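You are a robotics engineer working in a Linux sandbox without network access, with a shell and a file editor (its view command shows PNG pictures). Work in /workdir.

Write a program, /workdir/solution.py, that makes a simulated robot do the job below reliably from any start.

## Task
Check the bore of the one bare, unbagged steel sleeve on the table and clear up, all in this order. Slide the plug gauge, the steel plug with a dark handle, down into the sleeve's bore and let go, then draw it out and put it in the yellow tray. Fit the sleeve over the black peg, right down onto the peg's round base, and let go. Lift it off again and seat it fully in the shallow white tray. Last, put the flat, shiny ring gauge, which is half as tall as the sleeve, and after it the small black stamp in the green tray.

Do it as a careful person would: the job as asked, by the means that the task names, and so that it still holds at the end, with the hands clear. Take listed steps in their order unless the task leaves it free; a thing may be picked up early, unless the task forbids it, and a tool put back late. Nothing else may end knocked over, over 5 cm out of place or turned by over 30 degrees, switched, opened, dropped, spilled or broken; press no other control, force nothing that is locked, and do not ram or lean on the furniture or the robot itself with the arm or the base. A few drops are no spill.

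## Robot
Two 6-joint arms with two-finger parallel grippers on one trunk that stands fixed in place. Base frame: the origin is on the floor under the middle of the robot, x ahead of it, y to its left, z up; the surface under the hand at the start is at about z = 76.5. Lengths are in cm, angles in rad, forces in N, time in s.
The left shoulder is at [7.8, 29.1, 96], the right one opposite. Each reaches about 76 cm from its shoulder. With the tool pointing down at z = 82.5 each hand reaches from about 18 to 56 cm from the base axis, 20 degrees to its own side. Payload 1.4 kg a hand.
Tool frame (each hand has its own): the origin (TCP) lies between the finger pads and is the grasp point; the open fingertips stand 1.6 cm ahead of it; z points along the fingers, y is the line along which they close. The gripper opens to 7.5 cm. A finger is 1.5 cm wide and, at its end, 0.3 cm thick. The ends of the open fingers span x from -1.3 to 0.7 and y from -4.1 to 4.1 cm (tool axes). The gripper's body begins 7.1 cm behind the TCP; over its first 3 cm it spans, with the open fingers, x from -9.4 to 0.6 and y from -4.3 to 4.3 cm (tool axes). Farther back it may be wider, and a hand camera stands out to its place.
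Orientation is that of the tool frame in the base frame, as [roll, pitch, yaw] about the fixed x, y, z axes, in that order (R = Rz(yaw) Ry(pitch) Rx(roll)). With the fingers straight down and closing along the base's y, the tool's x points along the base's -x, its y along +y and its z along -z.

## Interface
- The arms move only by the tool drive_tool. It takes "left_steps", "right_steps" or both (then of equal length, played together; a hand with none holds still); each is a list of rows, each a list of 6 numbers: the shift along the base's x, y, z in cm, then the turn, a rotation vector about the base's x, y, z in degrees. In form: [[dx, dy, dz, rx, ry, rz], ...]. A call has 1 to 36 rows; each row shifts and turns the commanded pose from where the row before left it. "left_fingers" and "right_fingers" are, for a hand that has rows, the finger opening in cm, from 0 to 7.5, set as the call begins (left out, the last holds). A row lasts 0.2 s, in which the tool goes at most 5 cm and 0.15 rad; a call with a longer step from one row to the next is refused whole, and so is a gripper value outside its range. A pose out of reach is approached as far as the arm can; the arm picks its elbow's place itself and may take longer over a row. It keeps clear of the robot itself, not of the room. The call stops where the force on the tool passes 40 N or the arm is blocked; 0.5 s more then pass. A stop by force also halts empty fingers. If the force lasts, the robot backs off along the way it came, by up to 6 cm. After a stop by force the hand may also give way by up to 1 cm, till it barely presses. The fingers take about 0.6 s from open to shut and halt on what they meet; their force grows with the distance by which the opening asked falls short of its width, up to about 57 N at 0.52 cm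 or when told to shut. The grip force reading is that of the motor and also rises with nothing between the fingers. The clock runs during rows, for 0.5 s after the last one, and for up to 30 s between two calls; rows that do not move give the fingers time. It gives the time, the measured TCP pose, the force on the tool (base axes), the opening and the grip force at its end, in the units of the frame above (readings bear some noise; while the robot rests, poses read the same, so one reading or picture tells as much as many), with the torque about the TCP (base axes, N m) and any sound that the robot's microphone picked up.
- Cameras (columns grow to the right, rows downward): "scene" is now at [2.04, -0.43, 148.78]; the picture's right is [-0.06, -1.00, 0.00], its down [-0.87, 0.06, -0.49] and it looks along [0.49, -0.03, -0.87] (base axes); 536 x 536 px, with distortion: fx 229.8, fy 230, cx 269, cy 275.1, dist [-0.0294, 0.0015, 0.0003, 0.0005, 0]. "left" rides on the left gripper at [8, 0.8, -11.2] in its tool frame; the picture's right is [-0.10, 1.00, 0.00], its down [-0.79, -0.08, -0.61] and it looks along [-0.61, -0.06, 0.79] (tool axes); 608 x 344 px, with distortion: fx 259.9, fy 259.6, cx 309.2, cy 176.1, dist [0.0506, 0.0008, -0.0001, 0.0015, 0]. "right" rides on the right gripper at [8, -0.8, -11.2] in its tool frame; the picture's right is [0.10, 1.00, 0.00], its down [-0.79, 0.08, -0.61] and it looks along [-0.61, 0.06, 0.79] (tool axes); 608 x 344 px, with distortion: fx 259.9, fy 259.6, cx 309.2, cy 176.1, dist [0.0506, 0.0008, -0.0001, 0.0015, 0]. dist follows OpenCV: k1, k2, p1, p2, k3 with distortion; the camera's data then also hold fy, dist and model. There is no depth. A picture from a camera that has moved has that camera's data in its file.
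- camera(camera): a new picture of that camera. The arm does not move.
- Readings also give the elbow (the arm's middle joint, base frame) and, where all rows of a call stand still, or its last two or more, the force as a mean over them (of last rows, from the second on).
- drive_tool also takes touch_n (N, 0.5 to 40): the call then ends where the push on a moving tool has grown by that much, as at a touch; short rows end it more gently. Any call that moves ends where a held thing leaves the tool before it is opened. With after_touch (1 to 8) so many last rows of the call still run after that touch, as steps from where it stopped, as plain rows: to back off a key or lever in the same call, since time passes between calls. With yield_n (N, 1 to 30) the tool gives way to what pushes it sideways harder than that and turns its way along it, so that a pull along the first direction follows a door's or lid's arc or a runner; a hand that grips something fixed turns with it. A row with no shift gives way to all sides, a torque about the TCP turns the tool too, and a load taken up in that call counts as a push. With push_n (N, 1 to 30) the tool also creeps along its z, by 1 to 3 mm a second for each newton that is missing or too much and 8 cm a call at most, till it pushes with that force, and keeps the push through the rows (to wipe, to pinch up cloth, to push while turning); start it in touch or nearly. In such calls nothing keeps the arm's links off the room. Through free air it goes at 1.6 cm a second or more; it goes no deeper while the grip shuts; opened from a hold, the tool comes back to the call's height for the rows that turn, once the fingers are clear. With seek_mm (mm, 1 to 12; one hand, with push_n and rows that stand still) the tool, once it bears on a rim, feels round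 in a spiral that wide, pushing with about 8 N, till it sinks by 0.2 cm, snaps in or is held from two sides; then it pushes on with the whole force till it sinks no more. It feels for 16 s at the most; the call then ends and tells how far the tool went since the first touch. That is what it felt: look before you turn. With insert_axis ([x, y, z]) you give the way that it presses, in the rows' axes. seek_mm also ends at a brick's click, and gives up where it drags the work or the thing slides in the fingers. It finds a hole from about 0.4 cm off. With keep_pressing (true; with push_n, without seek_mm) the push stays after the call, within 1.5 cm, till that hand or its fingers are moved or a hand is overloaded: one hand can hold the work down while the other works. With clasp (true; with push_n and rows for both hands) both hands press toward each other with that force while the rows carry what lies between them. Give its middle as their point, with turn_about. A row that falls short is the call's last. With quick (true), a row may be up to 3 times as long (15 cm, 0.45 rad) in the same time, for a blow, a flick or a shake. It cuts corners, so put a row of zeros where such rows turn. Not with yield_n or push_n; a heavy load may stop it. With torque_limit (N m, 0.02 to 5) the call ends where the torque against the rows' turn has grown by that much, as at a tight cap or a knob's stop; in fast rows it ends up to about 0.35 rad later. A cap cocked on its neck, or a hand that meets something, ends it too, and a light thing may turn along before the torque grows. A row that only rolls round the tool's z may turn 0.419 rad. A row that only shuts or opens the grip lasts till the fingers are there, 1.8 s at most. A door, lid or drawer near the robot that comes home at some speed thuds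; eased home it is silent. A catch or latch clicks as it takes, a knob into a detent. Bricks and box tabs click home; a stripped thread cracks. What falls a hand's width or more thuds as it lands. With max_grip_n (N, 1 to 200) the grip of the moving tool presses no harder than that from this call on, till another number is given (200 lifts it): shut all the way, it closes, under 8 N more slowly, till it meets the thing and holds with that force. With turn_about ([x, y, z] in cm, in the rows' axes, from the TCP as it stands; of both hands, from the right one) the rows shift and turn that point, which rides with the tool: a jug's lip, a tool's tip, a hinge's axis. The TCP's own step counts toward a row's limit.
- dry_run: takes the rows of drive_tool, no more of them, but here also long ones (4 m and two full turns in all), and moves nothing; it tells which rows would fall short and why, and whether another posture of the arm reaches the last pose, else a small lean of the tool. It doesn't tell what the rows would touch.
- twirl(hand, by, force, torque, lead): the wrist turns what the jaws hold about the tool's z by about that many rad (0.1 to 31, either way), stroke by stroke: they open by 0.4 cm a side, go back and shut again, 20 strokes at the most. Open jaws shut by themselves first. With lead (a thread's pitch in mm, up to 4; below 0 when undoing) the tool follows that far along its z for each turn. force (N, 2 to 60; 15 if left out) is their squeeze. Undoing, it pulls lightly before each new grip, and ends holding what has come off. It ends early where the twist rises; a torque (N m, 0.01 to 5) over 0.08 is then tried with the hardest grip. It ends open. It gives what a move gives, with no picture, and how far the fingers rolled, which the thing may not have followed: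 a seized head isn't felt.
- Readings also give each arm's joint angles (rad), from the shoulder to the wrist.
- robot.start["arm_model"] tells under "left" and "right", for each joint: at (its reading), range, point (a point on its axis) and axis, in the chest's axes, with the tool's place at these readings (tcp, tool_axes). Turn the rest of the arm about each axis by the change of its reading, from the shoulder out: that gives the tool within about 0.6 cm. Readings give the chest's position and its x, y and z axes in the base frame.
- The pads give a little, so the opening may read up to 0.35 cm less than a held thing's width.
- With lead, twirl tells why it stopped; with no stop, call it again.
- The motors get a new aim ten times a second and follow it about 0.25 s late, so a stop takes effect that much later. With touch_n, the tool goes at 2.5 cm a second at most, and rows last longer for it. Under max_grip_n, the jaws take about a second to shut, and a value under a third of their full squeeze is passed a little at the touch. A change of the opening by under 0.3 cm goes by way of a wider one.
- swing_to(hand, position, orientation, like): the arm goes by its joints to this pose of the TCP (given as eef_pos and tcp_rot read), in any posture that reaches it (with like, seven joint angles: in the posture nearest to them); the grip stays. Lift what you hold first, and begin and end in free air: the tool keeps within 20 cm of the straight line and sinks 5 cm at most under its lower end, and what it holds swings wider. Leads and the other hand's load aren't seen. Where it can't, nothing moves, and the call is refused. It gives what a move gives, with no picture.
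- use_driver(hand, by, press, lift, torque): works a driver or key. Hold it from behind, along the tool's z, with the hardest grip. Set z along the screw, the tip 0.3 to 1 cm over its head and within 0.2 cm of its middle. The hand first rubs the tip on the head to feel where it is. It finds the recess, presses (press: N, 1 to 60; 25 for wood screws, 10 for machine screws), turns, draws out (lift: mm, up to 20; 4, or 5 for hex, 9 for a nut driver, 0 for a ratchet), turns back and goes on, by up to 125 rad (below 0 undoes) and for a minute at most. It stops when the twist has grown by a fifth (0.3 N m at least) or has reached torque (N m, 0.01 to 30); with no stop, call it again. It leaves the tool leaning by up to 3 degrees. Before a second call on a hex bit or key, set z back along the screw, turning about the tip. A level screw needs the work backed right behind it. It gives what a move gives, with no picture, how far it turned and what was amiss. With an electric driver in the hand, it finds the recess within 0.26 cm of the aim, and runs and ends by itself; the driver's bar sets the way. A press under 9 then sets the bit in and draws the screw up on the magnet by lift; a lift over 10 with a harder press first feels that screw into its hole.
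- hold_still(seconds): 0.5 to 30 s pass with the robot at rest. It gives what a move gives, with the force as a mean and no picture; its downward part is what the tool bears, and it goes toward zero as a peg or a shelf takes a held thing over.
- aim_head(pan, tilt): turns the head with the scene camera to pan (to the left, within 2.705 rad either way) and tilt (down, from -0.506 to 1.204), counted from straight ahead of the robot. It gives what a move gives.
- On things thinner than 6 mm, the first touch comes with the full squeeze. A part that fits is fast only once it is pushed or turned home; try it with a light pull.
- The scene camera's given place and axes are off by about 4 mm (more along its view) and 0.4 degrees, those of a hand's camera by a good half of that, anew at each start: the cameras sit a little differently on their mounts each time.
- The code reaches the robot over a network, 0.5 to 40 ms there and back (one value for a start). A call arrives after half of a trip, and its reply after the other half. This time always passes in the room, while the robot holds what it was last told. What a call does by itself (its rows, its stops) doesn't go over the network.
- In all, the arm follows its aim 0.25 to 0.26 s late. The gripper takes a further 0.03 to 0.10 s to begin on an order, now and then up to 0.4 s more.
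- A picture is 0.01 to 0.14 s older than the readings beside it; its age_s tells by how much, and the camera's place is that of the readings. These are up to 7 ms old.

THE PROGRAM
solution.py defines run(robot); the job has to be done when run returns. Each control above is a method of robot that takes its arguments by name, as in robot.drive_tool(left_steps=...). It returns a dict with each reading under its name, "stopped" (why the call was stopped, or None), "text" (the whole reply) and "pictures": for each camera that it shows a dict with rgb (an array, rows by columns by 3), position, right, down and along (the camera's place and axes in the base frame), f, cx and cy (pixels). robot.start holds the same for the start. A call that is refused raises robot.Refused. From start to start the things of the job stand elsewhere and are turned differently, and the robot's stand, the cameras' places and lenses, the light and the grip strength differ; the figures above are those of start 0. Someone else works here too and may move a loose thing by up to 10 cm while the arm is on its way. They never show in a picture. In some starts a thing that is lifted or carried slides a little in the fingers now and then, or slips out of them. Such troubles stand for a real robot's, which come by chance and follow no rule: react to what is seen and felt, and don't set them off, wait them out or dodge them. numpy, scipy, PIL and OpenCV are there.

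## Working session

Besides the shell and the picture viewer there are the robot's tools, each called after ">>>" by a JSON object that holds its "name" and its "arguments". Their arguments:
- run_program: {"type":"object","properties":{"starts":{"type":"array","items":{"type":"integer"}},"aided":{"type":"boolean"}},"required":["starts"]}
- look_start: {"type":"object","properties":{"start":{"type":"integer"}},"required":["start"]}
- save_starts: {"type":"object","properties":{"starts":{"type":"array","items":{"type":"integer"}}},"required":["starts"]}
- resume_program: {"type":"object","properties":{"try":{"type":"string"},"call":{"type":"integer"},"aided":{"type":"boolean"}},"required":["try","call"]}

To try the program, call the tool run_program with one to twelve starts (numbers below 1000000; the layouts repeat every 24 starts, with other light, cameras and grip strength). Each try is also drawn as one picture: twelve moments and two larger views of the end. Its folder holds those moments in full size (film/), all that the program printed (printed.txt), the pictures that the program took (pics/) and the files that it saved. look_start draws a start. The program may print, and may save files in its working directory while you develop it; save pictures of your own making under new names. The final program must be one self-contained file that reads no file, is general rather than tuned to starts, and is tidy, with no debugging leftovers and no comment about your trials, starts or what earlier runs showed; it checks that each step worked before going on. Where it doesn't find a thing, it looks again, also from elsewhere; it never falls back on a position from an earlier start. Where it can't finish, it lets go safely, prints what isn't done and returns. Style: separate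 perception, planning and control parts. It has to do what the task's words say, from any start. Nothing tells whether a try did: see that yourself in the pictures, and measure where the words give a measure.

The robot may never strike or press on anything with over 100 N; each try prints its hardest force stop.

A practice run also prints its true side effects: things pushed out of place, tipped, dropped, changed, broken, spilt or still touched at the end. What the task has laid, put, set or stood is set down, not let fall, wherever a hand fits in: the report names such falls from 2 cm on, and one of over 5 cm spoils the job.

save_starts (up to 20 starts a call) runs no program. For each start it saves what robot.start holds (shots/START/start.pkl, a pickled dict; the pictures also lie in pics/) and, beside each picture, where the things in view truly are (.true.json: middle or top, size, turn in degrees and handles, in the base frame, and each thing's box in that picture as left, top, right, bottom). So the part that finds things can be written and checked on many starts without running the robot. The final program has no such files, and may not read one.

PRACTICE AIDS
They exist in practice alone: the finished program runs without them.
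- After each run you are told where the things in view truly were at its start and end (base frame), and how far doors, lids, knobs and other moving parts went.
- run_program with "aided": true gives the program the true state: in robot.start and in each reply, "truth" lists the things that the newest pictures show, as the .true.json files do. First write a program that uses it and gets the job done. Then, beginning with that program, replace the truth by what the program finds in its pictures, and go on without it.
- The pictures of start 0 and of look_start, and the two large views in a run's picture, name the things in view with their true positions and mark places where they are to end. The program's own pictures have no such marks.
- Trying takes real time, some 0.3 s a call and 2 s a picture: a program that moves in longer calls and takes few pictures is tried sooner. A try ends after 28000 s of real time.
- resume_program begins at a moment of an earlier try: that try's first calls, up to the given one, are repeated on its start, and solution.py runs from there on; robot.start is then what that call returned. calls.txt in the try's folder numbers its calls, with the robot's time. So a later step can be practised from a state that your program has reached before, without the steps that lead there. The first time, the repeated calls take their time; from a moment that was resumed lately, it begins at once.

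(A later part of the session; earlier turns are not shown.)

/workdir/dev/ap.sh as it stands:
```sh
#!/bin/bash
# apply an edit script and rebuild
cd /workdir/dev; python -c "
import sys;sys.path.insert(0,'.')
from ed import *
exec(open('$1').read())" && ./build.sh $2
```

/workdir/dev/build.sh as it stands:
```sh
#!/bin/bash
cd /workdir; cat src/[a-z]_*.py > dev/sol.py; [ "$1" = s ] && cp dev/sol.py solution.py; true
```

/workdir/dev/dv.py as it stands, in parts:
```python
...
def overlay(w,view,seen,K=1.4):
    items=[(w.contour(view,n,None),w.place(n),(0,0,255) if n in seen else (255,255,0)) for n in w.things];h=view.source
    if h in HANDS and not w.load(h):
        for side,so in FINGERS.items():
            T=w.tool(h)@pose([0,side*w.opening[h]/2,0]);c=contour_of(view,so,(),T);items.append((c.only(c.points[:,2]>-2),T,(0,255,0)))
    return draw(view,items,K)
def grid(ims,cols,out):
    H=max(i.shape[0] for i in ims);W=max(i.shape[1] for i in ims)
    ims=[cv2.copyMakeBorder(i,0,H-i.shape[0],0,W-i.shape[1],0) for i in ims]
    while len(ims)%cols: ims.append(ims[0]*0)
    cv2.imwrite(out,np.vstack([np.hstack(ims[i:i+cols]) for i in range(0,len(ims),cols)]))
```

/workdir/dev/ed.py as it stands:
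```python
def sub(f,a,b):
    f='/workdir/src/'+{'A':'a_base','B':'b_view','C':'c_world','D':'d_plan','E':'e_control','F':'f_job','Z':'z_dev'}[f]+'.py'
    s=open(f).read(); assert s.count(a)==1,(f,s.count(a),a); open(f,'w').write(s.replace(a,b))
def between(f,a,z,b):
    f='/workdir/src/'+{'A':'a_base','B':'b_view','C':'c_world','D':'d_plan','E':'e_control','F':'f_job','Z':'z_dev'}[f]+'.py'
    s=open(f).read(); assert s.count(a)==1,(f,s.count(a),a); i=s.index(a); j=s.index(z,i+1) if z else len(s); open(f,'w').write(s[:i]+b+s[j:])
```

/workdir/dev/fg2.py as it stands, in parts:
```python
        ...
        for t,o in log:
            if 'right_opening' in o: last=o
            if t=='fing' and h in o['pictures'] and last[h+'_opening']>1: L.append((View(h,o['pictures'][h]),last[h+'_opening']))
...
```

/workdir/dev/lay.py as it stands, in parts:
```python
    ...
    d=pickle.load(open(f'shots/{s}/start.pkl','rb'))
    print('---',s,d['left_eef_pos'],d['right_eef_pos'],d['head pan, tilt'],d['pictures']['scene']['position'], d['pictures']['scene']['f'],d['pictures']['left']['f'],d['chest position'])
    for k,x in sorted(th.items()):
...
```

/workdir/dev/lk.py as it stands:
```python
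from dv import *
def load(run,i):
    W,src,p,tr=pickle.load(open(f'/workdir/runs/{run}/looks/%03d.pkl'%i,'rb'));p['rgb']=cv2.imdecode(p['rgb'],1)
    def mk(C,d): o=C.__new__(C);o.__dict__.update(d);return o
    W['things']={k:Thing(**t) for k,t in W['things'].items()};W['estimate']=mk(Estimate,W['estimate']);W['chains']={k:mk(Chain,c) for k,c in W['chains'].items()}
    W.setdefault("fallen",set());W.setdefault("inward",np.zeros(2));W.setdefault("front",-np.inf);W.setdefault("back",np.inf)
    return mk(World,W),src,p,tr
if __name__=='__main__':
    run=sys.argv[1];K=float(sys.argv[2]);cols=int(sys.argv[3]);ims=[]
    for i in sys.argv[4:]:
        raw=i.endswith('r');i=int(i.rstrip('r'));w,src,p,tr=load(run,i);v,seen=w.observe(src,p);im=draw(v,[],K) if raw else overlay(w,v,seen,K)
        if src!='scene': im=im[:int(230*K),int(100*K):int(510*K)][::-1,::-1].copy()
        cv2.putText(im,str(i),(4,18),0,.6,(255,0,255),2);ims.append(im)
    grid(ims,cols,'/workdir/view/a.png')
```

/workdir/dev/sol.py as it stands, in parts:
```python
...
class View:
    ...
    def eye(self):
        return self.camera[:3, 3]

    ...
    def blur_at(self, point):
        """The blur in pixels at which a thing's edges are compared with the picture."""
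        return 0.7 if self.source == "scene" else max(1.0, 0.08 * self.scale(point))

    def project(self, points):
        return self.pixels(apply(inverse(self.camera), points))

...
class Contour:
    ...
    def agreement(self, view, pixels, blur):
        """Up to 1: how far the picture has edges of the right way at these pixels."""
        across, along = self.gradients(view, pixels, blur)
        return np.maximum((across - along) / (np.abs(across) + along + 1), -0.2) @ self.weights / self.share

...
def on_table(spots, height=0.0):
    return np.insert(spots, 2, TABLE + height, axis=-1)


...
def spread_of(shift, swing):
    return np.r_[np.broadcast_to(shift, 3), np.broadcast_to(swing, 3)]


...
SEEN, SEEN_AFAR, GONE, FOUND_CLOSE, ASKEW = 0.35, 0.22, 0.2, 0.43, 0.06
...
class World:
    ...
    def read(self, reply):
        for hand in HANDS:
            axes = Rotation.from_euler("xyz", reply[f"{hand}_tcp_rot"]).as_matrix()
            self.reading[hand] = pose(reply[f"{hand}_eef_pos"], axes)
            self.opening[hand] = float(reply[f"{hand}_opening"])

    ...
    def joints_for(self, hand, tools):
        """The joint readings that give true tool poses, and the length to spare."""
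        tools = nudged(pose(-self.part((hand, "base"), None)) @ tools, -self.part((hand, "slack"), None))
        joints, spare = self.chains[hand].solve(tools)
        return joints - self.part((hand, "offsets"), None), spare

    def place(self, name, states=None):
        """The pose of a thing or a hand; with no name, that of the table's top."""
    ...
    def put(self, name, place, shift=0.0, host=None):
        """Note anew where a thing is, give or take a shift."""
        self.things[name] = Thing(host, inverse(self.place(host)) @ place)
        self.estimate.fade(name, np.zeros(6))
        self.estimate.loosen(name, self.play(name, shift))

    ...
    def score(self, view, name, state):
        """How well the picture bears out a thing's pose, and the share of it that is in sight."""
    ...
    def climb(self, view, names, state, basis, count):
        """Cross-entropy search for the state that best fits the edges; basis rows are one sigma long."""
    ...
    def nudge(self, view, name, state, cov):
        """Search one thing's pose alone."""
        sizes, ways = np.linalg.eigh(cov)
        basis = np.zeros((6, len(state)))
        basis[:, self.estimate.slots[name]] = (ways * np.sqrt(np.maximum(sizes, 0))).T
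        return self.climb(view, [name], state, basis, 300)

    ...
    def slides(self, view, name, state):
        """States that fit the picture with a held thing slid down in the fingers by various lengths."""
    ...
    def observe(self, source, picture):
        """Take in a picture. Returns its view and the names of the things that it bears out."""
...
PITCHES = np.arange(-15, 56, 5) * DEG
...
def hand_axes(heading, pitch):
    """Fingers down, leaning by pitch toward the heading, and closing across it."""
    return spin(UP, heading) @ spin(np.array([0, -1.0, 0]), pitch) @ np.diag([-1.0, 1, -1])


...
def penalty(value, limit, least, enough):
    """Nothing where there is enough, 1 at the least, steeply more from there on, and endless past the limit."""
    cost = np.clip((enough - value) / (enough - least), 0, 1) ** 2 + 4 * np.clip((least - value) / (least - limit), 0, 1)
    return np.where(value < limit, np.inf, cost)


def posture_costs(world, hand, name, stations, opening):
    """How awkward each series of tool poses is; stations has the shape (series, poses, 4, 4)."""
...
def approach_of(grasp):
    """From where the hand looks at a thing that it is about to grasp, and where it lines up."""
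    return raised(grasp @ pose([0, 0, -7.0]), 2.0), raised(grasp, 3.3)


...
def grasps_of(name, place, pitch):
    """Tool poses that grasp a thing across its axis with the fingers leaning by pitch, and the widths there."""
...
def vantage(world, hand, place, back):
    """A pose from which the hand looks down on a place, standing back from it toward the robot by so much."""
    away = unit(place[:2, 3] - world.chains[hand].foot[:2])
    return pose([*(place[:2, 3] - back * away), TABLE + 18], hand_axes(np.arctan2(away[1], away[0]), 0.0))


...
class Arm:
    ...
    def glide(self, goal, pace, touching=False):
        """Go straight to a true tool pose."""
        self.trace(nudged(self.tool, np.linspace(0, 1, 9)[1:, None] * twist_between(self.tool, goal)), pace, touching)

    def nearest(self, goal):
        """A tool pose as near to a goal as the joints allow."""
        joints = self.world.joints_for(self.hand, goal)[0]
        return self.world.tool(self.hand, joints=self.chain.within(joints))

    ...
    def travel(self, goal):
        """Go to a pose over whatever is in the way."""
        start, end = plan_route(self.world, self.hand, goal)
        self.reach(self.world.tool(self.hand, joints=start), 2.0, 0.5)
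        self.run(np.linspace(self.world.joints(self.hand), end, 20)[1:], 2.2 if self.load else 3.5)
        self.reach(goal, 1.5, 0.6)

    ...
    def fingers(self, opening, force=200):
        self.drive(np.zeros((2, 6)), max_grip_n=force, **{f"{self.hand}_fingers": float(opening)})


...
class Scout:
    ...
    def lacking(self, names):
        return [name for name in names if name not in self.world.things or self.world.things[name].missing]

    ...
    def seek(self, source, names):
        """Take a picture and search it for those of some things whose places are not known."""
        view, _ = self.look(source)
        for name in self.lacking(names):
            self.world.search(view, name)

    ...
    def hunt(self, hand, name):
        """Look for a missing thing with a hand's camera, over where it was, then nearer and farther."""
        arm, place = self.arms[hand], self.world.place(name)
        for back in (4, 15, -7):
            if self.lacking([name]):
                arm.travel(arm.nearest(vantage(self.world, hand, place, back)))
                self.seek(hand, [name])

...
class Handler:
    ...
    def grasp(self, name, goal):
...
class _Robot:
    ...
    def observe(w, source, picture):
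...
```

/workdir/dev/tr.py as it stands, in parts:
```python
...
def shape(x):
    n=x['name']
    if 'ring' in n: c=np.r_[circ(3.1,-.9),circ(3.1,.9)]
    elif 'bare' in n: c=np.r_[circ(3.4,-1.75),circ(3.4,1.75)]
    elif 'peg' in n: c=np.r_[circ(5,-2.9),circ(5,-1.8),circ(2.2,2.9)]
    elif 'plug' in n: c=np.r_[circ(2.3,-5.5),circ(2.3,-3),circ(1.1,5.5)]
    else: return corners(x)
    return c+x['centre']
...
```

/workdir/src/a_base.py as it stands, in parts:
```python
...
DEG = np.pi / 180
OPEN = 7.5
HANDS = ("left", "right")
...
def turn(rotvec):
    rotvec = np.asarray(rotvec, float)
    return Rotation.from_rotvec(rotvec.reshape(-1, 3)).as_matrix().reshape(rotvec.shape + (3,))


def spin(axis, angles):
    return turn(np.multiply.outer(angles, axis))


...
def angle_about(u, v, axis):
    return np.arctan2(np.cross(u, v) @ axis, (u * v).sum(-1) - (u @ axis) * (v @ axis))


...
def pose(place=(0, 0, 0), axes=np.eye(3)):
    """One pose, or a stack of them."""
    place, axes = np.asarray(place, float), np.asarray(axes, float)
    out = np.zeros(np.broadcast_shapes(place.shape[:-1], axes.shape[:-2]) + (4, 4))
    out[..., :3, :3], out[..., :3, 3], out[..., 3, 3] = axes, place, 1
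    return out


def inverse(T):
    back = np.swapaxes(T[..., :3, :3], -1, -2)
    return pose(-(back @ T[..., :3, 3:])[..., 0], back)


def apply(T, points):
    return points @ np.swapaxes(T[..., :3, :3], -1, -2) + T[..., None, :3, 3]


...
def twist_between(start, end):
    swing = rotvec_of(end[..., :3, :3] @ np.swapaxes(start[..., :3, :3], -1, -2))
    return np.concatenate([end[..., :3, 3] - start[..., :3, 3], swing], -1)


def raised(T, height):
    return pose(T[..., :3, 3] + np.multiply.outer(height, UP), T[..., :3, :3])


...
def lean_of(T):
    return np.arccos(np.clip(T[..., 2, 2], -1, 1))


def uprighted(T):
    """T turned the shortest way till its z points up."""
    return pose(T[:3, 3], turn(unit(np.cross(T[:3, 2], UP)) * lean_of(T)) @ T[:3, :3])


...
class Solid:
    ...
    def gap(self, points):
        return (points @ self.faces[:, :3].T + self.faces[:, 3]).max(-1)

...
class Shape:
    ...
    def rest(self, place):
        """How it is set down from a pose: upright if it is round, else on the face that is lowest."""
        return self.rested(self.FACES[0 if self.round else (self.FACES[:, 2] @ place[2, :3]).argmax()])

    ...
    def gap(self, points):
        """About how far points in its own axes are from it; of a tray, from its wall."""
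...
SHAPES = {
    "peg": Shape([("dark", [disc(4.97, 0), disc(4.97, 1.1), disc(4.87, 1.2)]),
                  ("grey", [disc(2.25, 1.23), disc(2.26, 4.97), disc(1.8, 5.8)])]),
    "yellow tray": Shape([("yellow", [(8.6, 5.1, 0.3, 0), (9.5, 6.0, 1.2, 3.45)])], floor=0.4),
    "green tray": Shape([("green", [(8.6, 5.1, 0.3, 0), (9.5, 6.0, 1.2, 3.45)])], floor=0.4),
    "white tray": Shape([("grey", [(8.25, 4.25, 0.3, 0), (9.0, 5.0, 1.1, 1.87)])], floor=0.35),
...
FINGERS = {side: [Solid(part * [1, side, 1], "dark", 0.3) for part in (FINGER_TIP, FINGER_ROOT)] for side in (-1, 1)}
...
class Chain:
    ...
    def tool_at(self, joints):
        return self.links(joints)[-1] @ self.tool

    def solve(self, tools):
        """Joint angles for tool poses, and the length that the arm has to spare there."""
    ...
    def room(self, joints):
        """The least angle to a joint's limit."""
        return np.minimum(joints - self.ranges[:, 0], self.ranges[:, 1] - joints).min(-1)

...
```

```bash
cd /workdir; f() { sed -E 's/(peg|yel|gre|whi|sta|rin)\?? -?[0-9.]+\/[0-9.]+(\[[^]]*\])? ?//g' | grep -v "reach .*tol" | cut -c1-200; }; for s in 50 51; do echo == $s; awk '/DROP/{n++} n>=2' runs/016_start$s/dev.txt | f | head -36; done; echo == 49;  sed -n '/DROP/,$p' runs/016_start49/dev.txt | f | grep -v "^.* search" | head -50
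```

```text
== 50
[69] DROP plug [ 38.6  -10.12  84.2 ] 24.54
[70]   fingers right 7.50 -> 7.47 0.10 t 139.40
[72]   fingers right 0.00 -> 0.00 42.30 t 141.90
[72] PRINT Trying to put the plug gauge in the yellow tray: the plug has slipped out of the fingers.
[73]   fingers right 7.50 -> 7.50 0.00 t 143.20
[75] look 26 right d0.10/0.4 sle 0.46/1.0[0.2 0.0 0.1] plu? 0.00/0.8[-5.1 1.6 0.5 t68/0]
[75] finds plug [(0.21, [46.6, 7.9, 80.0], 47), (0.2, [43.1, -21.8, 79.4], 77), (0.17, [30.0, 23.5, 79.1], 87)]
[75] search plug False False
[77] look 27 right d0.16/0.2 sle 0.39/1.0[0.1 0.1 0.1] plu? 0.05/0.7[-5.1 1.6 0.5 t68/0]
[77] finds plug [(0.23, [36.0, -3.6, 76.5], 0), (0.22, [36.9, -2.4, 77.7], 33), (0.22, [46.7, -27.9, 77.9], 44)]
[77] search plug False False
[78] PRINT Trying to put the plug gauge in the yellow tray: a pose is out of reach.
[80] look 28 right d0.46/0.7 sle 0.44/1.0[0.1 0.0 0.1] plu? 0.00/0.8[-5.1 1.6 0.5 t68/0]
[80] finds plug [(0.24, [56.1, 9.2, 78.1], 57), (0.22, [59.5, 11.3, 78.6], 50), (0.2, [43.3, -21.9, 79.0], 76)]
[80] search plug False False
[82] look 29 right d0.36/0.4 sle 0.36/1.0[0.1 0.1 0.1] plu? 0.04/0.7[-5.1 1.6 0.5 t68/0]
[82] finds plug [(0.27, [36.7, -12.2, 78.2], 39), (0.26, [36.2, -12.6, 78.9], 39), (0.22, [35.9, -3.7, 76.5], 0)]
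[82] search plug False False
[83] PRINT Trying to put the plug gauge in the yellow tray: a pose is out of reach.
[85] RELOCK 0.58 0.31
[85] look 30 right d1.15/1.9 sle 0.44/1.0[0.0 0.0 0.1] plu? 0.01/0.8[-5.1 1.6 0.5 t68/0]
[85] finds plug [(0.19, [54.1, -23.3, 79.4], 81), (0.19, [37.7, -2.3, 76.5], 0), (0.18, [46.8, 7.9, 80.3], 46)]
[85] search plug False False
[87] look 31 right d1.31/1.4 sle 0.37/1.0[-0.0 -0.0 0.1] plu? 0.02/0.7[-5.1 1.6 0.5 t68/0]
[87] finds plug [(0.24, [36.9, -12.9, 78.1], 39), (0.22, [35.7, -3.6, 76.5], 0), (0.18, [47.2, -39.2, 78.6], 76)]
[87] search plug False False
[89] RELOCK 0.59 0.24
[89] look 32 right d3.66/5.9 
[89] finds plug [(0.27, [51.0, 7.2, 81.2], 67), (0.17, [42.7, 9.5, 76.5], 0), (0.17, [64.9, -17.5, 79.7], 54)]
[89] search plug False False
[90] look 33 scene d0.00/0.0 sle? 0.18/1.0[-0.0 -0.0 0.1] plu? 0.01/1.0[-5.1 1.6 0.5 t68/0]
[90] finds sleeve [(0.3, [52.3, -39.8, 76.9], 0), (0.21, [47.9, -69.3, 76.5], 0), (0.2, [65.3, 56.0, 76.5], 0)]
[90] search sleeve False True
[90] finds plug [(0.22, [41.4, -10.4, 76.5], 0), (0.16, [35.2, -1.2, 76.5], 0), (0.13, [39.9, 18.6, 76.5], 0)]
[90] search plug False False
[92] look 34 scene d0.00/0.0 sle? 0.18/0.9[12.2 -28.9 0.4] plu? -0.00/1.0[-5.1 1.6 0.5 t68/0]
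== 51
[75] DROP plug [44.5  10.42 83.75] 16.82
[76]   ! drive_tool stopped in row 2 (right hand): the force on the tool passed its limit at 40 N (the readings are from after the stop); the commanded pose is now the measured one ['stops so far: 1, 
[76]   fingers right 7.50 -> 7.50 0.10 t 144.60
[77]   ! drive_tool stopped in row 2 (right hand): the force on the tool passed its limit at 40 N (the readings are from after the stop); the commanded pose is now the measured one ["right hand out of
[78]   ! drive_tool None ['stops so far: 2, the hardest at 40 N']
[78]   fingers right 0.00 -> 2.12 52.00 t 147.10
[78] seat 0.00 [-1.5  0.   0.4] 0.00
[79]   ! drive_tool stopped in row 3 (right hand): the force on the tool passed its limit at 40 N (the readings are from after the stop); the commanded pose is now the measured one ["right hand out of
[79] PRINT Trying to put the plug gauge in the yellow tray: stopped in row 3 (right hand): the force on the tool passed its limit at 40 N (the readings are from after the stop); the commanded pose is 
[80]   ! drive_tool stopped in row 6 (right hand): the force on the tool passed its limit at 40 N (the readings are from after the stop); the commanded pose is now the measured one ['stops so far: 4, 
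[80] PRINT Trying to put the plug gauge in the yellow tray: stopped in row 6 (right hand): the force on the tool passed its limit at 40 N (the readings are from after the stop); the commanded pose is 
[80] PRINT Trying to put the plug gauge in the yellow tray: a pose is out of reach.
[80] PRINT Trying to put the plug gauge in the yellow tray: a pose is out of reach.
[80] PRINT Trying to put the plug gauge in the yellow tray: a pose is out of reach.
[80] PRINT Trying to put the plug gauge in the yellow tray: a pose is out of reach.
[80] PRINT Trying to put the plug gauge in the yellow tray: a pose is out of reach.
[80] PRINT Trying to put the plug gauge in the yellow tray: a pose is out of reach.
[81]   ! drive_tool None ['stops so far: 4, the hardest at 40 N']
[82]   ! drive_tool None ['stops so far: 4, the hardest at 40 N']
[83]   ! drive_tool None ['stops so far: 4, the hardest at 40 N']
[83]   fingers right 5.12 -> 5.13 0.10 t 156.10
[84]   ! drive_tool None ['stops so far: 4, the hardest at 40 N']
[85]   ! drive_tool None ['stops so far: 4, the hardest at 40 N']
[86]   ! drive_tool None ['stops so far: 4, the hardest at 40 N']
[86] blocked [  0.44  50.32 -64.61 128.68  -2.24   3.29]
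[87]   ! drive_tool None ['stops so far: 4, the hardest at 40 N']
[87] PRINT Not done: put the plug gauge in the yellow tray.
[87] PRINT Not done: fit the sleeve over the peg.
[87] PRINT Not done: seat the sleeve in the white tray.
[87] PRINT Not done: put the ring gauge in the green tray.
[87] PRINT Not done: put the stamp in the green tray.
[87] end 198.18 39.59
== 49
[19] DROP plug [ 36.42 -15.56  84.97] 38.18
[20]   fingers right 7.50 -> 7.50 0.10 t 44.50
[22]   fingers right 0.00 -> 0.00 39.90 t 47.00
[22] PRINT Trying to slide the plug gauge into the sleeve: the plug has slipped out of the fingers.
[23]   fingers right 7.50 -> 7.49 0.10 t 48.50
[25] look 9 right d0.22/0.2 sle 0.69/1.0[-0.1 0.4 0.0] plu? -0.02/0.9[0.1 -6.6 3.7 t98/0]
[25] finds plug [(0.57, [33.3, -12.0, 78.8], 97), (0.41, [29.0, -3.2, 80.0], 36), (0.33, [29.2, -2.0, 78.3], 36)]
[26] look 10 scene d0.00/0.0 sle 0.48/1.0[-0.1 0.4 0.0] plu 0.36/1.0[-0.0 0.4 -0.0 t98/99]
[26] cost 2.22
[26] plan plug sleeve right pitch 5 heading 55 w 2.10
[28] look 11 right d0.25/0.6 sle 0.73/1.0[-0.1 0.4 0.0] plu 0.70/0.7[-0.1 0.5 0.0 t98/99]
[28] cost 2.07
[28] plan plug sleeve right pitch 5 heading 55 w 2.10
[29]   fingers right 5.10 -> 5.10 0.10 t 68.30
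[31] look 12 right d0.12/0.3 sle 0.68/1.0[-0.1 0.5 0.0] plu 0.64/0.7[-0.1 0.5 0.0 t98/98]
[33] look 13 right d0.08/0.1 sle 0.68/1.0[-0.1 0.5 0.0] plu 0.56/0.7[-0.1 0.5 0.0 t98/98]
[35]   fingers right 0.00 -> 2.15 50.80 t 76.00
[36]   fingers right 0.00 -> 2.17 10.90 t 76.90
[39]   fingers right 0.00 -> 2.15 50.00 t 86.50
[40] lift [ 0.22  0.21  5.67  0.01 -0.01 -0.  ] [4.3]
[41] FOLLOW plug 0.19 0.28 [-1.09  0.23  3.08 -0.02 -0.14  0.  ]
[41] look 14 right d0.33/0.4 sle 0.61/0.7[-0.1 0.5 0.0] plu 0.27/1.0[1.1 2.0 -6.7 t29/13]
[41] seat 0.34 [0. 0. 0.] 0.00
[45] look 15 right d0.10/0.5 sle? 0.25/0.6[-0.1 0.5 0.0] plu 0.19/1.0[-0.5 0.4 -7.0 t41/2]
[46] look 16 scene d0.00/0.0 
[46] finds sleeve [(0.21, [23.2, 8.7, 76.5], 0), (0.2, [32.5, 1.0, 76.5], 0), (0.16, [29.5, 1.2, 76.5], 0)]
[46] finds sleeve [(0.0, [45.9, -7.5, 77.7], 0)]
[46] PRINT Trying to slide the plug gauge into the sleeve: the sleeve is not where it was.
[47] draw 0.82 0.62
[48] look 17 right d0.17/0.2 sle? 0.21/0.6[-0.1 0.4 0.0] plu 0.19/1.0[-0.5 0.3 -7.2 t41/3]
[48] seat 1.02 [32.94 -8.61  0.  ] 0.00
[51] look 18 right d0.26/0.6 sle 0.64/0.7[-0.0 0.4 0.0] plu 0.23/1.0[-0.2 0.5 -7.2 t42/1]
[53] look 19 right d0.13/0.4 sle 0.66/0.6[-0.1 0.4 0.0] plu 0.22/1.0[-0.2 0.4 -7.2 t43/0]
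[55] look 20 right d0.21/0.1 sle 0.68/0.6[-0.1 0.4 0.0] plu 0.23/1.0[-0.2 0.5 -7.1 t43/0]
[56] down -0.21 [-0.04  0.01  0.22 -0.    0.    0.  ]
[58] look 21 right d0.17/0.3 sle 0.67/0.9[-0.1 0.4 0.0] plu 0.22/1.0[-0.7 0.4 -7.0 t40/4]
[58] seated -1.77
[60]   fingers right 5.15 -> 5.15 0.00 t 117.10
[61] RELOCK 0.22 0.30
[61] look 22 right d0.15/0.1 sle 0.66/0.6[-0.1 0.4 0.0] plu? -0.05/1.0[19.2 -1.3 68.3 t76/0]
[62] look 23 scene d0.00/0.0 sle 0.49/0.5[-0.1 0.4 0.0]
[62] finds plug [(0.3, [29.8, 2.5, 79.0], 35), (0.3, [30.2, 3.0, 78.2], 34), (0.2, [30.4, -0.9, 78.3], 30)]
[62] finds plug [(0.2, [29.5, 1.5, 76.5], 0)]
[62] PRINT Trying to slide the plug gauge into the sleeve: the plug is not where it was.
[63]   fingers right 7.50 -> 7.45 0.10 t 125.50
[65] look 24 right d0.31/0.4 sle 0.63/0.6[-0.1 0.4 0.0] plu? -0.04/1.0[7.4 5.2 77.7 t131/0]
[65] finds plug [(0.3, [28.2, -1.3, 78.0], 34), (0.25, [45.8, 6.1, 76.5], 0), (0.23, [28.0, -2.3, 76.5], 0)]
[67] look 25 right d0.11/0.2 sle 0.61/0.7[-0.1 0.4 0.0] plu? -0.06/1.0[7.4 5.2 77.7 t131/0]
[67] finds plug [(0.36, [27.6, -2.1, 78.7], 44), (0.35, [27.6, -2.1, 78.7], 44), (0.3, [51.8, -28.2, 78.2], 36)]
[69] look 26 right d0.21/0.2 sle 0.65/1.0[-0.1 0.4 0.0]
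```

```bash
cd /workdir/dev; python - <<'EOF'
from lk import *
ims=[]
for run,i in (('016_start49',13),('016_start49',14),('016_start49',15),('016_start50',26),('016_start50',27),('016_start48',10)):
    w,src,p,tr=load(run,i);v,seen=w.observe(src,p);im=overlay(w,v,seen,1.0)[::-1,::-1].copy();cv2.putText(im,run[-2:]+':%d'%i,(4,18),0,.6,(255,0,255),2);ims.append(im)
grid(ims,3,'/workdir/view/a.png')
import pickle
L=pickle.load(open('/workdir/runs/016_start49/moves.pkl','rb'))
for c,n,k,o in L:
    if 34<=c<=40: print(c,n,len(k.get('right_steps',[])),o['clock'],o['right_eef_pos'],o['right_opening'],o['right_gripper_force'],o['right_ft_force'],o['right_wrist_torque'])
L=pickle.load(open('/workdir/runs/016_start51/moves.pkl','rb'))
for c,n,k,o in L:
    if 72<=c<=79: print(c,n,len(k.get('right_steps',[])),o['clock'],o['right_eef_pos'],o['right_tcp_rot'],o['right_joint angles'],o['right_ft_force'],o['text'][-300:] if c in(76,77) else '')
EOF
```

```text
34 drive_tool 2 74.8 [38.2, -5.14, 78.57] 5.1 0.1 [1.7, 2.0, 0.9] [0.06, 0.07, 0.02]
35 drive_tool 2 76.0 [38.19, -5.19, 78.45] 2.15 50.8 [-0.3, 0.4, 0.8] [0.01, 0.05, -0.04]
36 drive_tool 2 76.9 [38.19, -5.17, 78.45] 2.17 10.9 [2.8, 1.9, 0.6] [0.01, 0.08, 0.02]
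37 drive_tool 36 84.7 [31.18, -15.29, 86.21] 2.16 11.2 [-1.1, 0.9, -5.2] [0.09, -0.04, 0.01]
38 drive_tool 2 85.6 [31.22, -15.33, 86.38] 2.17 12.0 [-0.5, -0.6, -5.8] [0.09, -0.04, -0.04]
39 drive_tool 2 86.5 [31.24, -15.31, 86.45] 2.15 50.0 [-0.5, -0.4, -6.9] [0.06, -0.07, 0.02]
40 drive_tool 9 88.9 [31.44, -15.11, 90.13] 2.15 50.0 [0.7, -0.2, -6.3] [0.07, -0.08, 0.01]
72 drive_tool 9 138.5 [32.94, -1.52, 88.02] [3.103, 0.07, -2.372] [0.794, 0.614, 0.0, 1.407, 1.049, 1.534, 0.024] [-0.1, 0.4, -5.7] 
74 drive_tool 9 142.0 [42.64, 8.36, 89.79] [3.0, 0.3, -2.337] [0.764, 1.15, 0.0, 0.374, 1.323, 1.417, -0.038] [-7.8, -7.5, -6.0] 
75 drive_tool 3 143.2 [43.53, 9.16, 90.22] [3.004, 0.353, -2.339] [0.763, 1.148, 0.0, 0.368, 1.278, 1.419, -0.038] [-5.3, -4.6, -5.8] 
76 drive_tool 4 144.6 [41.99, 8.01, 86.12] [2.998, 0.231, -2.337] [0.768, 1.18, 0.0, 0.461, 1.276, 1.419, -0.038] [2.8, 2.3, 1.3] 95.99]
chest axes: [[1.0, 0.0, 0.0], [0.0, 1.0, 0.0], [0.0, 0.0, 1.0]]
head pan, tilt: [-0.077, 0.899]
stops so far: 1, the hardest at 40 N
stopped in row 2 (right hand): the force on the tool passed its limit at 40 N (the readings are from after the stop); the commanded pose is now the measured one
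77 drive_tool 3 145.8 [42.24, 8.15, 85.5] [2.997, 0.232, -2.337] [0.766, 1.199, 0.0, 0.447, 1.269, 1.417, -0.038] [8.4, 8.4, -0.9] 95.99]
chest axes: [[1.0, 0.0, 0.0], [0.0, 1.0, 0.0], [0.0, 0.0, 1.0]]
head pan, tilt: [-0.077, 0.899]
stops so far: 2, the hardest at 40 N
stopped in row 2 (right hand): the force on the tool passed its limit at 40 N (the readings are from after the stop); the commanded pose is now the measured one
78 drive_tool 2 147.1 [42.1, 8.13, 86.23] [2.994, 0.234, -2.335] [0.766, 1.192, 0.0, 0.431, 1.29, 1.415, -0.038] [-10.4, -9.7, 0.2] 
79 drive_tool 5 148.3 [41.86, 7.99, 85.72] [2.995, 0.222, -2.335] [0.768, 1.187, 0.0, 0.461, 1.278, 1.417, -0.038] [9.1, 7.4, 1.2] 
```

View /workdir/view/a.png

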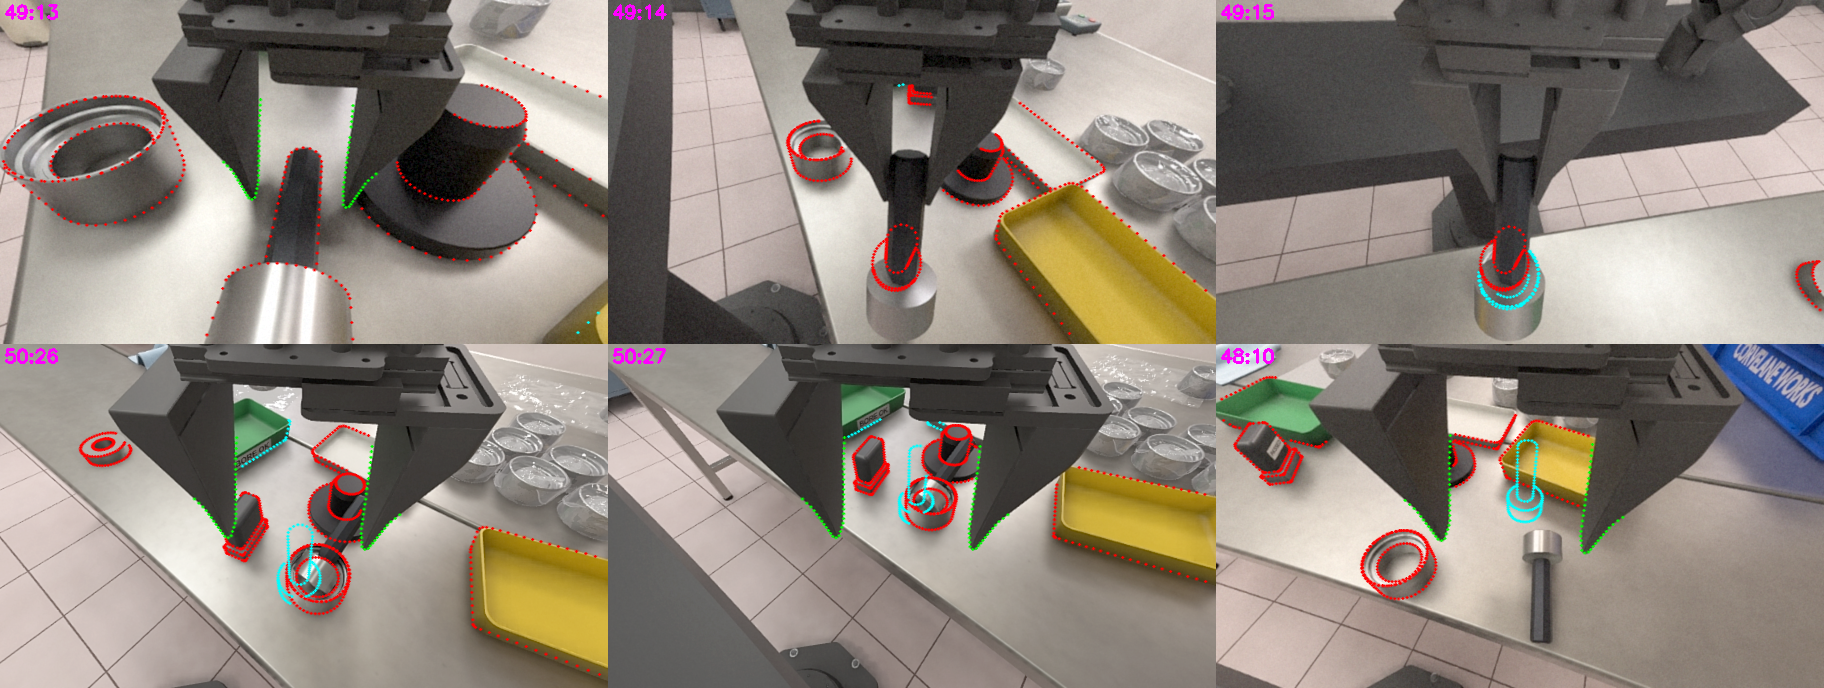

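```bash
cd /workdir/dev; python - <<'EOF'
from lk import *
import glob
w,src,p,tr=load('016_start49',13);ch=w.chains['right']
for j3 in (0.1,.2,.3,.37,.45,.5,.55,.6,.7,.8,1.):
    q=np.array([0,1.,j3,0,1.57,0]);print(j3,ch.solve(ch.tool_at(q))[1].round(2),end=' | ')
print()
rows=[]
for f in sorted(glob.glob('/workdir/runs/01[0-6]*/moves.pkl')):
    for c,n,k,o in pickle.load(open(f,'rb')):
        for h in HANDS:
            if h+'_steps' in k: rows.append((o[h+'_joint angles'][3],np.linalg.norm(o[h+'_ft_force']),o[h+'_joint angles'][4]))
R=np.array(rows)
for a,b in ((0,.4),(.4,.5),(.5,.55),(.55,.6),(.6,.7),(.7,.8),(.8,1),(1,1.3),(1.3,3)):
    m=(R[:,0]>=a)&(R[:,0]<b)
    if m.any(): print(a,b,m.sum(),np.percentile(R[m,1],[50,90,100]))
EOF
```

```text
0.1 0.13 | 0.2 0.01 | 0.3 0.02 | 0.37 0.11 | 0.45 0.28 | 0.5 0.43 | 0.55 0.62 | 0.6 0.83 | 0.7 1.36 | 0.8 2.01 | 1.0 3.68 | 
0 0.4 6 [ 6.69 10.74 12.37]
0.4 0.5 9 [ 9.34 12.94 14.22]
0.5 0.55 3 [10.75 13.13 13.72]
0.55 0.6 3 [4.91 8.44 9.32]
0.6 0.7 29 [ 6.39 11.36 14.01]
0.7 0.8 38 [ 4.94 10.44 12.35]
0.8 1 162 [ 4.91 10.51 17.37]
1 1.3 1302 [ 3.43  7.89 16.28]
1.3 3 4789 [ 3.2   6.8  14.35]
```

```bash
cd /workdir/dev; python - <<'EOF'
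from lk import *
w,src,p,tr=load('016_start48',14);P=w.place('plug');print(P[:3,3],P[:3,2])
for pt in (-10,0,10,20):
    G,wd=grasps_of('plug',P,pt*DEG)
    st=np.stack([G,*approach_of(G),raised(G,6.)],1);j,sp=w.joints_for('right',st)
    print(pt,G[1,:3,3],(j[1]/DEG).round().tolist(),w.chains['right'].room(j)[1])
import pickle
L=pickle.load(open('/workdir/runs/016_start48/moves.pkl','rb'))
for c,n,k,o in L:
    if 29<=c<=34: print(c,n,len(k.get('right_steps',[])),o['right_eef_pos'],np.degrees(o['right_joint angles']),o['text'].split('\n')[-1][:200])
EOF
```

```text
[ 35.56 -26.24  79.03] [-0.96 -0.23 -0.14]
-10 [ 26.74 -28.33  78.16] [[6.0, 15.0, 139.0, 23.0, 90.0, -9.0], [6.0, 0.0, 130.0, 47.0, 90.0, -9.0], [6.0, 8.0, 136.0, 32.0, 90.0, -9.0], [6.0, 4.0, 134.0, 40.0, 90.0, -9.0]] [0.63 0.71 0.67 0.72]
0 [ 26.74 -28.33  78.16] [[6.0, 15.0, 139.0, 23.0, 90.0, -9.0], [6.0, 0.0, 130.0, 47.0, 90.0, -9.0], [6.0, 8.0, 136.0, 32.0, 90.0, -9.0], [6.0, 4.0, 134.0, 40.0, 90.0, -9.0]] [0.63 0.71 0.67 0.72]
10 [ 26.75 -28.33  78.23] [[5.0, 6.0, 149.0, 13.0, 89.0, -10.0], [5.0, -12.0, 140.0, 40.0, 89.0, -10.0], [5.0, -1.0, 145.0, 23.0, 89.0, -10.0], [5.0, -6.0, 142.0, 31.0, 89.0, -10.0]] [0.46 0.61 0.52 0.58]
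20 [ 26.76 -28.32  78.24] [[4.0, -2.0, 158.0, 1.0, 87.0, -11.0], [2.0, -26.0, 150.0, 34.0, 86.0, -12.0], [4.0, -11.0, 154.0, 14.0, 87.0, -11.0], [4.0, -16.0, 150.0, 23.0, 87.0, -11.0]] [0.3  0.44 0.36 0.43]
29 drive_tool 10 [49.38, -21.0, 94.26] [11.92 49.22  0.   42.4  83.48 90.01 -1.78] head pan, tilt: [0.122, 1.11]
30 drive_tool 2 [49.38, -20.84, 94.26] [12.09 49.27  0.   42.23 83.59 89.9  -1.72] head pan, tilt: [0.122, 1.11]
31 drive_tool 2 [49.2, -20.74, 94.02] [12.2  49.5   0.   42.4  83.71 90.13 -1.2 ] head pan, tilt: [0.122, 1.11]
32 drive_tool 2 [49.52, -20.76, 94.43] [12.2  49.27  0.   41.71 83.59 90.13 -1.49] head pan, tilt: [0.122, 1.11]
33 drive_tool 2 [49.7, -20.75, 94.48] [12.09 49.27  0.   41.6  83.31 90.01 -1.49] head pan, tilt: [0.122, 1.11]
34 drive_tool 7 [37.71, -23.16, 94.42] [12.38 19.19  0.   89.9  68.53 90.01 -1.2 ] head pan, tilt: [0.122, 1.11]
```

```bash
cd /workdir/dev; cat > /tmp/e7.py <<'EOF'
sub('A','''        self.foot = self.points[0]
''','''        self.foot = self.points[0]
        self.upper, self.fore = np.diff(self.points[1:4], axis=0)
        self.bend = angle_about(self.upper, self.fore, self.axes[2])
''')
sub('A','''        upper, fore = P[2] - P[1], P[3] - P[2]
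        a, b, c = np.linalg.norm(upper), np.linalg.norm(fore), np.linalg.norm(span, axis=1)
        bend = angle_about(upper, fore, A[2])
        elbow = np.sign(bend) * np.arccos(np.clip((c * c - a * a - b * b) / (2 * a * b), -1, 1)) - bend
        shoulder = angle_about(upper + spin(A[2], elbow) @ fore, span, A[1])
''','''        a, b, c = np.linalg.norm(self.upper), np.linalg.norm(self.fore), np.linalg.norm(span, axis=1)
        elbow = np.arccos(np.clip((c * c - a * a - b * b) / (2 * a * b), -1, 1)) - self.bend
        shoulder = angle_about(self.upper + spin(A[2], elbow) @ self.fore, span, A[1])
''')
sub('A','''        return np.clip(joints, self.ranges[:, 0] + 0.03, self.ranges[:, 1] - 0.03)
''','''        """The nearest joint angles that keep off the limits, and off a straight elbow."""
        low, high = (self.ranges + [0.05, -0.05]).T
        low[2] = self.rest[2] - self.bend + 0.23
        return np.clip(joints, low, high)
''')
sub('D',"1.5 * penalty(spare.min(1), 0.2, 0.4, 4.0)","1.5 * penalty(spare.min(1), 0.3, 0.45, 4.0)")
sub('D',"penalty(world.chains[hand].room(joints).min(1), 0.02, 0.04, 0.2)","penalty(world.chains[hand].room(joints).min(1), 0.03, 0.06, 0.2)")
sub('D',"np.array([0, np.pi]), max(pitch, 0))","np.array([0, np.pi]), pitch)")
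sub('D','''    return raised(grasps, np.maximum(apply(place, shape.hull)[:, 2].min() + 0.15 - lowest, 0)), widths
''','''    grasps = raised(grasps, np.maximum(apply(place, shape.hull)[:, 2].min() + 0.15 - lowest, 0))
    finger = apply(inverse(place) @ grasps @ pose(np.outer(widths / 2 + 0.3, [0, 1, 0])), FINGERS[1][1].points)
    clear = shape.gap(finger).min(1) > 0.1
    return grasps[clear], widths[clear]
''')
between('D','def vantage(','def standby','''def vantage(world, hand, place, squint):
    """A pose from which the hand looks down on a place, turned by squint from the arm's line; None if there is none."""
    away = place[:2, 3] - world.chains[hand].foot[:2]
    axes = hand_axes(np.arctan2(away[1], away[0]) + squint, PITCHES)
    tools = pose(on_table(place[:2, 3]) + axes @ [4.0, 0, -17.0], axes)
    costs = posture_costs(world, hand, None, tools[:, None], OPEN) + 2 * PITCHES ** 2
    return tools[costs.argmin()] if np.isfinite(costs.min()) else None


''')
between('F','    def hunt(self','    def sight','''    def hunt(self, hand, name):
        """Look for a missing thing with a hand's camera, from several sides of where it was."""
        for squint in np.array([0, 85, -85]) * DEG:
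            goal = vantage(self.world, hand, self.world.place(name), squint)
            if self.lacking([name]) and goal is not None:
                self.arms[hand].travel(goal)
                self.seek(hand, [name])

''')
sub('F',"LIGHT_GRIP = 8","LIGHT_GRIP = 5")
sub('D','''    upright = uprighted(place)[:3, :3] @ place[:3, :3].T
    return pose(grasp[:3, 3], upright) @ pose(-grasp[:3, 3]) @ place''','''    swing = twist_between(place, uprighted(place))[3:] * (1 - HANGING / lean_of(place))
    return pose(grasp[:3, 3], turn(swing)) @ pose(-grasp[:3, 3]) @ place''')
sub('D',"BERTH = 2.7\n","HANGING = 15 * DEG\nBERTH = 2.7\n")
sub('F',"self.world.put(name, arm.tool @ hanging, 1.5, self.hand)","self.world.put(name, arm.tool @ hanging, 0.3, self.hand)")
sub('C','''            return shift * np.diag(spread_of(1.0, 0.2))
''','''            swings = 0.15 * np.eye(3)
            return shift * np.r_[np.eye(3, 6), np.c_[np.cross(thing.anchor[:3, 2] * shape.height / 2, swings), swings]]
''')
between('C','    def nudge(self','    def marks','''    def nudge(self, view, name, state, cov):
        """Search one thing's pose alone."""
        sizes, ways = np.linalg.eigh(cov)
        basis = np.zeros((6, len(state)))
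        basis[:, self.estimate.slots[name]] = (ways * np.sqrt(np.maximum(sizes, 0))).T
        return self.climb(view, [name], state, basis, 300)

    def refine(self, view, name, state, shift):
        play = self.play(name, shift)
        return self.nudge(view, name, state, play.T @ play)

''')
sub('C','''        for size in (shift, 0.4 * shift) if askew else [shift]:
            state = self.nudge(view, name, state, self.play(name, size) ** 2)
''','''        for size in (shift, 0.6 * shift, 0.3 * shift) if askew else [shift]:
            state = self.refine(view, name, state, size)
''')
sub('C',"[self.nudge(view, name, states[scores.argmax()], self.play(name, 0.1) ** 2)]","[self.refine(view, name, states[scores.argmax()], 0.1)]")
between('C','    def slides(self','    def shifts','''    def slides(self, view, name, state):
        """States that fit the picture best with a held thing slid down or swung in the fingers."""
        tool, anchor, slot = self.tool(view.source, state), self.things[name].anchor, self.estimate.slots[name]
        slid = pose(np.outer(SLIDES, -tool[2, :3])) @ inverse(tool) @ self.place(name, state)
        blur, choices = 3 * view.blur_at(tool[:3, 3]), []
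        for swing in SWINGS:
            helds = pose(axes=spin(np.array([0, 1.0, 0]), swing)) @ slid
            helds = helds[SHAPES[name].gap(apply(inverse(helds), PADS)).min(1) < 0]
            if len(helds):
                states = np.tile(state, (len(helds), 1))
                states[:, slot] = twist_between(anchor, helds)
                contour = self.contour(view, name, states[len(helds) // 3])
                scores = contour.agreement(view, view.project(apply(tool @ helds, contour.points)), blur)
                choices.append((scores.max() - 0.1 * abs(swing), states[scores.argmax()]))
        near = self.play(name, 1.0) * np.r_[0.3, 0.6, np.full(6, 0.6)][:, None]
        best = sorted(choices, key=lambda choice: -choice[0])[:4]
        return [self.nudge(view, name, other, near.T @ near) for other in [state] + [other for _, other in best]]

''')
sub('C',"FIXTURES = [","SLIDES, SWINGS = np.arange(-0.6, 6.1, 0.2), np.arange(-40, 41, 4) * DEG\nFIXTURES = [")
sub('A',"PALM = Solid","PADS = np.array([[0.4, 0, 1.5], [-0.6, 0, 1.5], [0, 0, 0], [0.4, 0, -1.0], [-3.0, 0, -1.0]])\nPALM = Solid")
sub('C',"thing.missing |= share > 0.5 and score < GONE and","thing.missing |= share > 0.5 and score < 0.55 * enough and")
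sub('C',"SEEN, SEEN_AFAR, GONE, FOUND_CLOSE, ASKEW = 0.35, 0.22, 0.2, 0.43, 0.06","SEEN, SEEN_AFAR, FOUND_CLOSE, ASKEW = 0.35, 0.22, 0.43, 0.06")
sub('E',"self.glide(raised(start, height), 0.4, touching=True)","self.glide(self.nearest(raised(start, height)), 0.4, touching=True)")
EOF
./ap.sh /tmp/e7.py; python -c "
from lk import *
w,src,p,tr=load('016_start48',14);print(w.chains['right'].__dict__.keys())"
python - <<'EOF'
import re
s=open('/workdir/dev/lk.py').read()
s=s.replace("    return mk(World,W)","    for c in W['chains'].values(): c.upper,c.fore=np.diff(c.points[1:4],axis=0);c.bend=angle_about(c.upper,c.fore,c.axes[2])\n    return mk(World,W)")
open('/workdir/dev/lk.py','w').write(s)
EOF
cat > t13.py <<'EOF'
# replay looks with a held thing: error against truth
from lk import *
import glob,re
runs=sorted(sum([glob.glob('/workdir/runs/'+p) for p in sys.argv[3:]],[]))[int(sys.argv[1])::int(sys.argv[2])]
H={'plug':5.5,'sleeve':1.75,'ring':.9,'stamp':3.4};log=[]
sol.note=lambda *a: log.append(a)
for r in runs:
    run=r.split('/')[-1]
    for l in open(r+'/dev.txt'):
        m=re.match(r'\[\d+\] look (\d+) (left|right) .* t\d+/\d+\]',l)
        if not m: continue
        w,src,p,tr=load(run,int(m[1]));n=w.load(src)
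        if not n or n not in tr: continue
        log.clear();t0=time.time();v,seen=w.observe(src,p)
        off=[w.place(o)[:2,3]-tr[o]['centre'][:2] for o in seen if o!=n and o in H or o=='peg' and o in tr if o in tr]
        e=apply(w.place(n),np.array([[0,0,H[n]]]))[0]-tr[n]['centre']
        f=[a for a in log if a[0]=='FOLLOW' and a[1]==n]
        print(run,m[1],n,'z %.2f'%e[2],'tilt %.1f'%(lean_of(w.place(n))/DEG-tr[n]['tilt']),'sc %.2f'%w.score(v,n,None)[0],'t %.1f'%(time.time()-t0),('F %.2f>%.2f %s'%f[0][2:]) if f else '',flush=True)
EOF
export OMP_NUM_THREADS=1; (timeout 560 python t13.py 0 2 '014_start20' '015*' '016_start49' > /tmp/o0 & timeout 560 python t13.py 1 2 '014_start20' '015*' '016_start49' > /tmp/o1; wait); cat /tmp/o0 /tmp/o1 | wc -l;  cat /tmp/o0 /tmp/o1 | awk '$5>0.3||$5<-0.3||$7>3||$7<-3||/ F /'
```

```text
dict_keys(['ranges', 'rest', 'points', 'axes', 'tool', 'wrist', 'foot'])
270
014_start20 8 plug z 0.59 tilt 4.3 sc 0.37 t 0.7 F 0.06>0.36 [ 0.78 -0.08  4.95 -0.    0.05 -0.  ]
014_start20 9 plug z 0.30 tilt 0.4 sc 0.50 t 0.9 F 0.36>0.47 [-0.65  0.1   1.19 -0.01 -0.11 -0.  ]
014_start20 16 plug z 0.32 tilt 0.5 sc 0.44 t 0.7 
014_start20 17 plug z 0.36 tilt 0.5 sc 0.44 t 0.6 
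014_start20 18 plug z 0.39 tilt 0.7 sc 0.44 t 0.6 
014_start20 19 plug z 0.37 tilt 0.9 sc 0.45 t 0.6 
014_start20 20 plug z 0.38 tilt 0.9 sc 0.43 t 0.6 
014_start20 21 plug z 0.36 tilt 1.0 sc 0.46 t 0.6 
014_start20 29 plug z 0.20 tilt 1.1 sc 0.55 t 0.6 F 0.30>0.57 [ 0.1   0.    0.38  0.    0.   -0.01]
014_start20 49 sleeve z 0.04 tilt 0.3 sc 0.57 t 0.6 F 0.41>0.59 [ 0.13 -0.05  0.12 -0.02  0.07 -0.01]
014_start20 69 stamp z -1.03 tilt 34.7 sc 0.54 t 0.6 F 0.39>0.55 [-3.39 -0.1   2.76  0.01 -0.62 -0.02]
015_start24 33 sleeve z -0.05 tilt 1.2 sc 0.56 t 0.6 F 0.43>0.57 [-0.07  0.04  0.06  0.    0.02  0.01]
015_start33 42 sleeve z 0.08 tilt 0.8 sc 0.64 t 0.6 F 0.51>0.71 [-0.2   0.35  0.08 -0.01 -0.04  0.01]
015_start33 61 stamp z -0.25 tilt 3.3 sc 0.75 t 0.7 F 0.58>0.75 [-0.24  0.03  0.56 -0.01 -0.06 -0.  ]
015_start33 62 stamp z -0.20 tilt -5.4 sc 0.74 t 0.6 
015_start33 63 stamp z -0.15 tilt -5.6 sc 0.53 t 0.6 
015_start33 64 stamp z -0.26 tilt -5.7 sc 0.50 t 0.5 
015_start39 38 sleeve z -0.13 tilt 0.2 sc 0.61 t 0.7 F 0.46>0.63 [ 0.3  -0.09 -0.32  0.01  0.01  0.01]
015_start9 61 stamp z -1.28 tilt 50.2 sc 0.54 t 1.0 F 0.43>0.66 [-3.41 -0.07  2.12  0.02 -0.84 -0.02]
015_start9 64 stamp z -0.23 tilt 5.1 sc 0.59 t 0.9 F 0.46>0.59 [-0.56  0.03  0.43 -0.01 -0.11  0.  ]
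015_start20 18 plug z 0.04 tilt 0.4 sc 0.54 t 0.7 F 0.26>0.54 [ 0.61 -0.    1.91  0.01  0.02  0.02]
015_start35 50 ring z 0.02 tilt 0.2 sc 0.76 t 0.6 F 0.05>0.76 [ 0.15 -0.    0.32 -0.01 -0.02  0.  ]
016_start49 14 plug z -3.53 tilt -18.7 sc 0.26 t 0.5 F 0.19>0.28 [-0.55  0.02 -0.04 -0.02 -0.09  0.  ]
016_start49 15 plug z -7.02 tilt -39.3 sc 0.19 t 0.5 
016_start49 17 plug z -7.24 tilt -38.3 sc 0.19 t 0.3 
016_start49 18 plug z -7.24 tilt -41.1 sc 0.23 t 0.5 
016_start49 19 plug z -7.22 tilt -42.7 sc 0.22 t 0.5 
016_start49 20 plug z -7.06 tilt -42.8 sc 0.23 t 0.5 
016_start49 21 plug z -6.99 tilt -35.9 sc 0.22 t 0.4 
```

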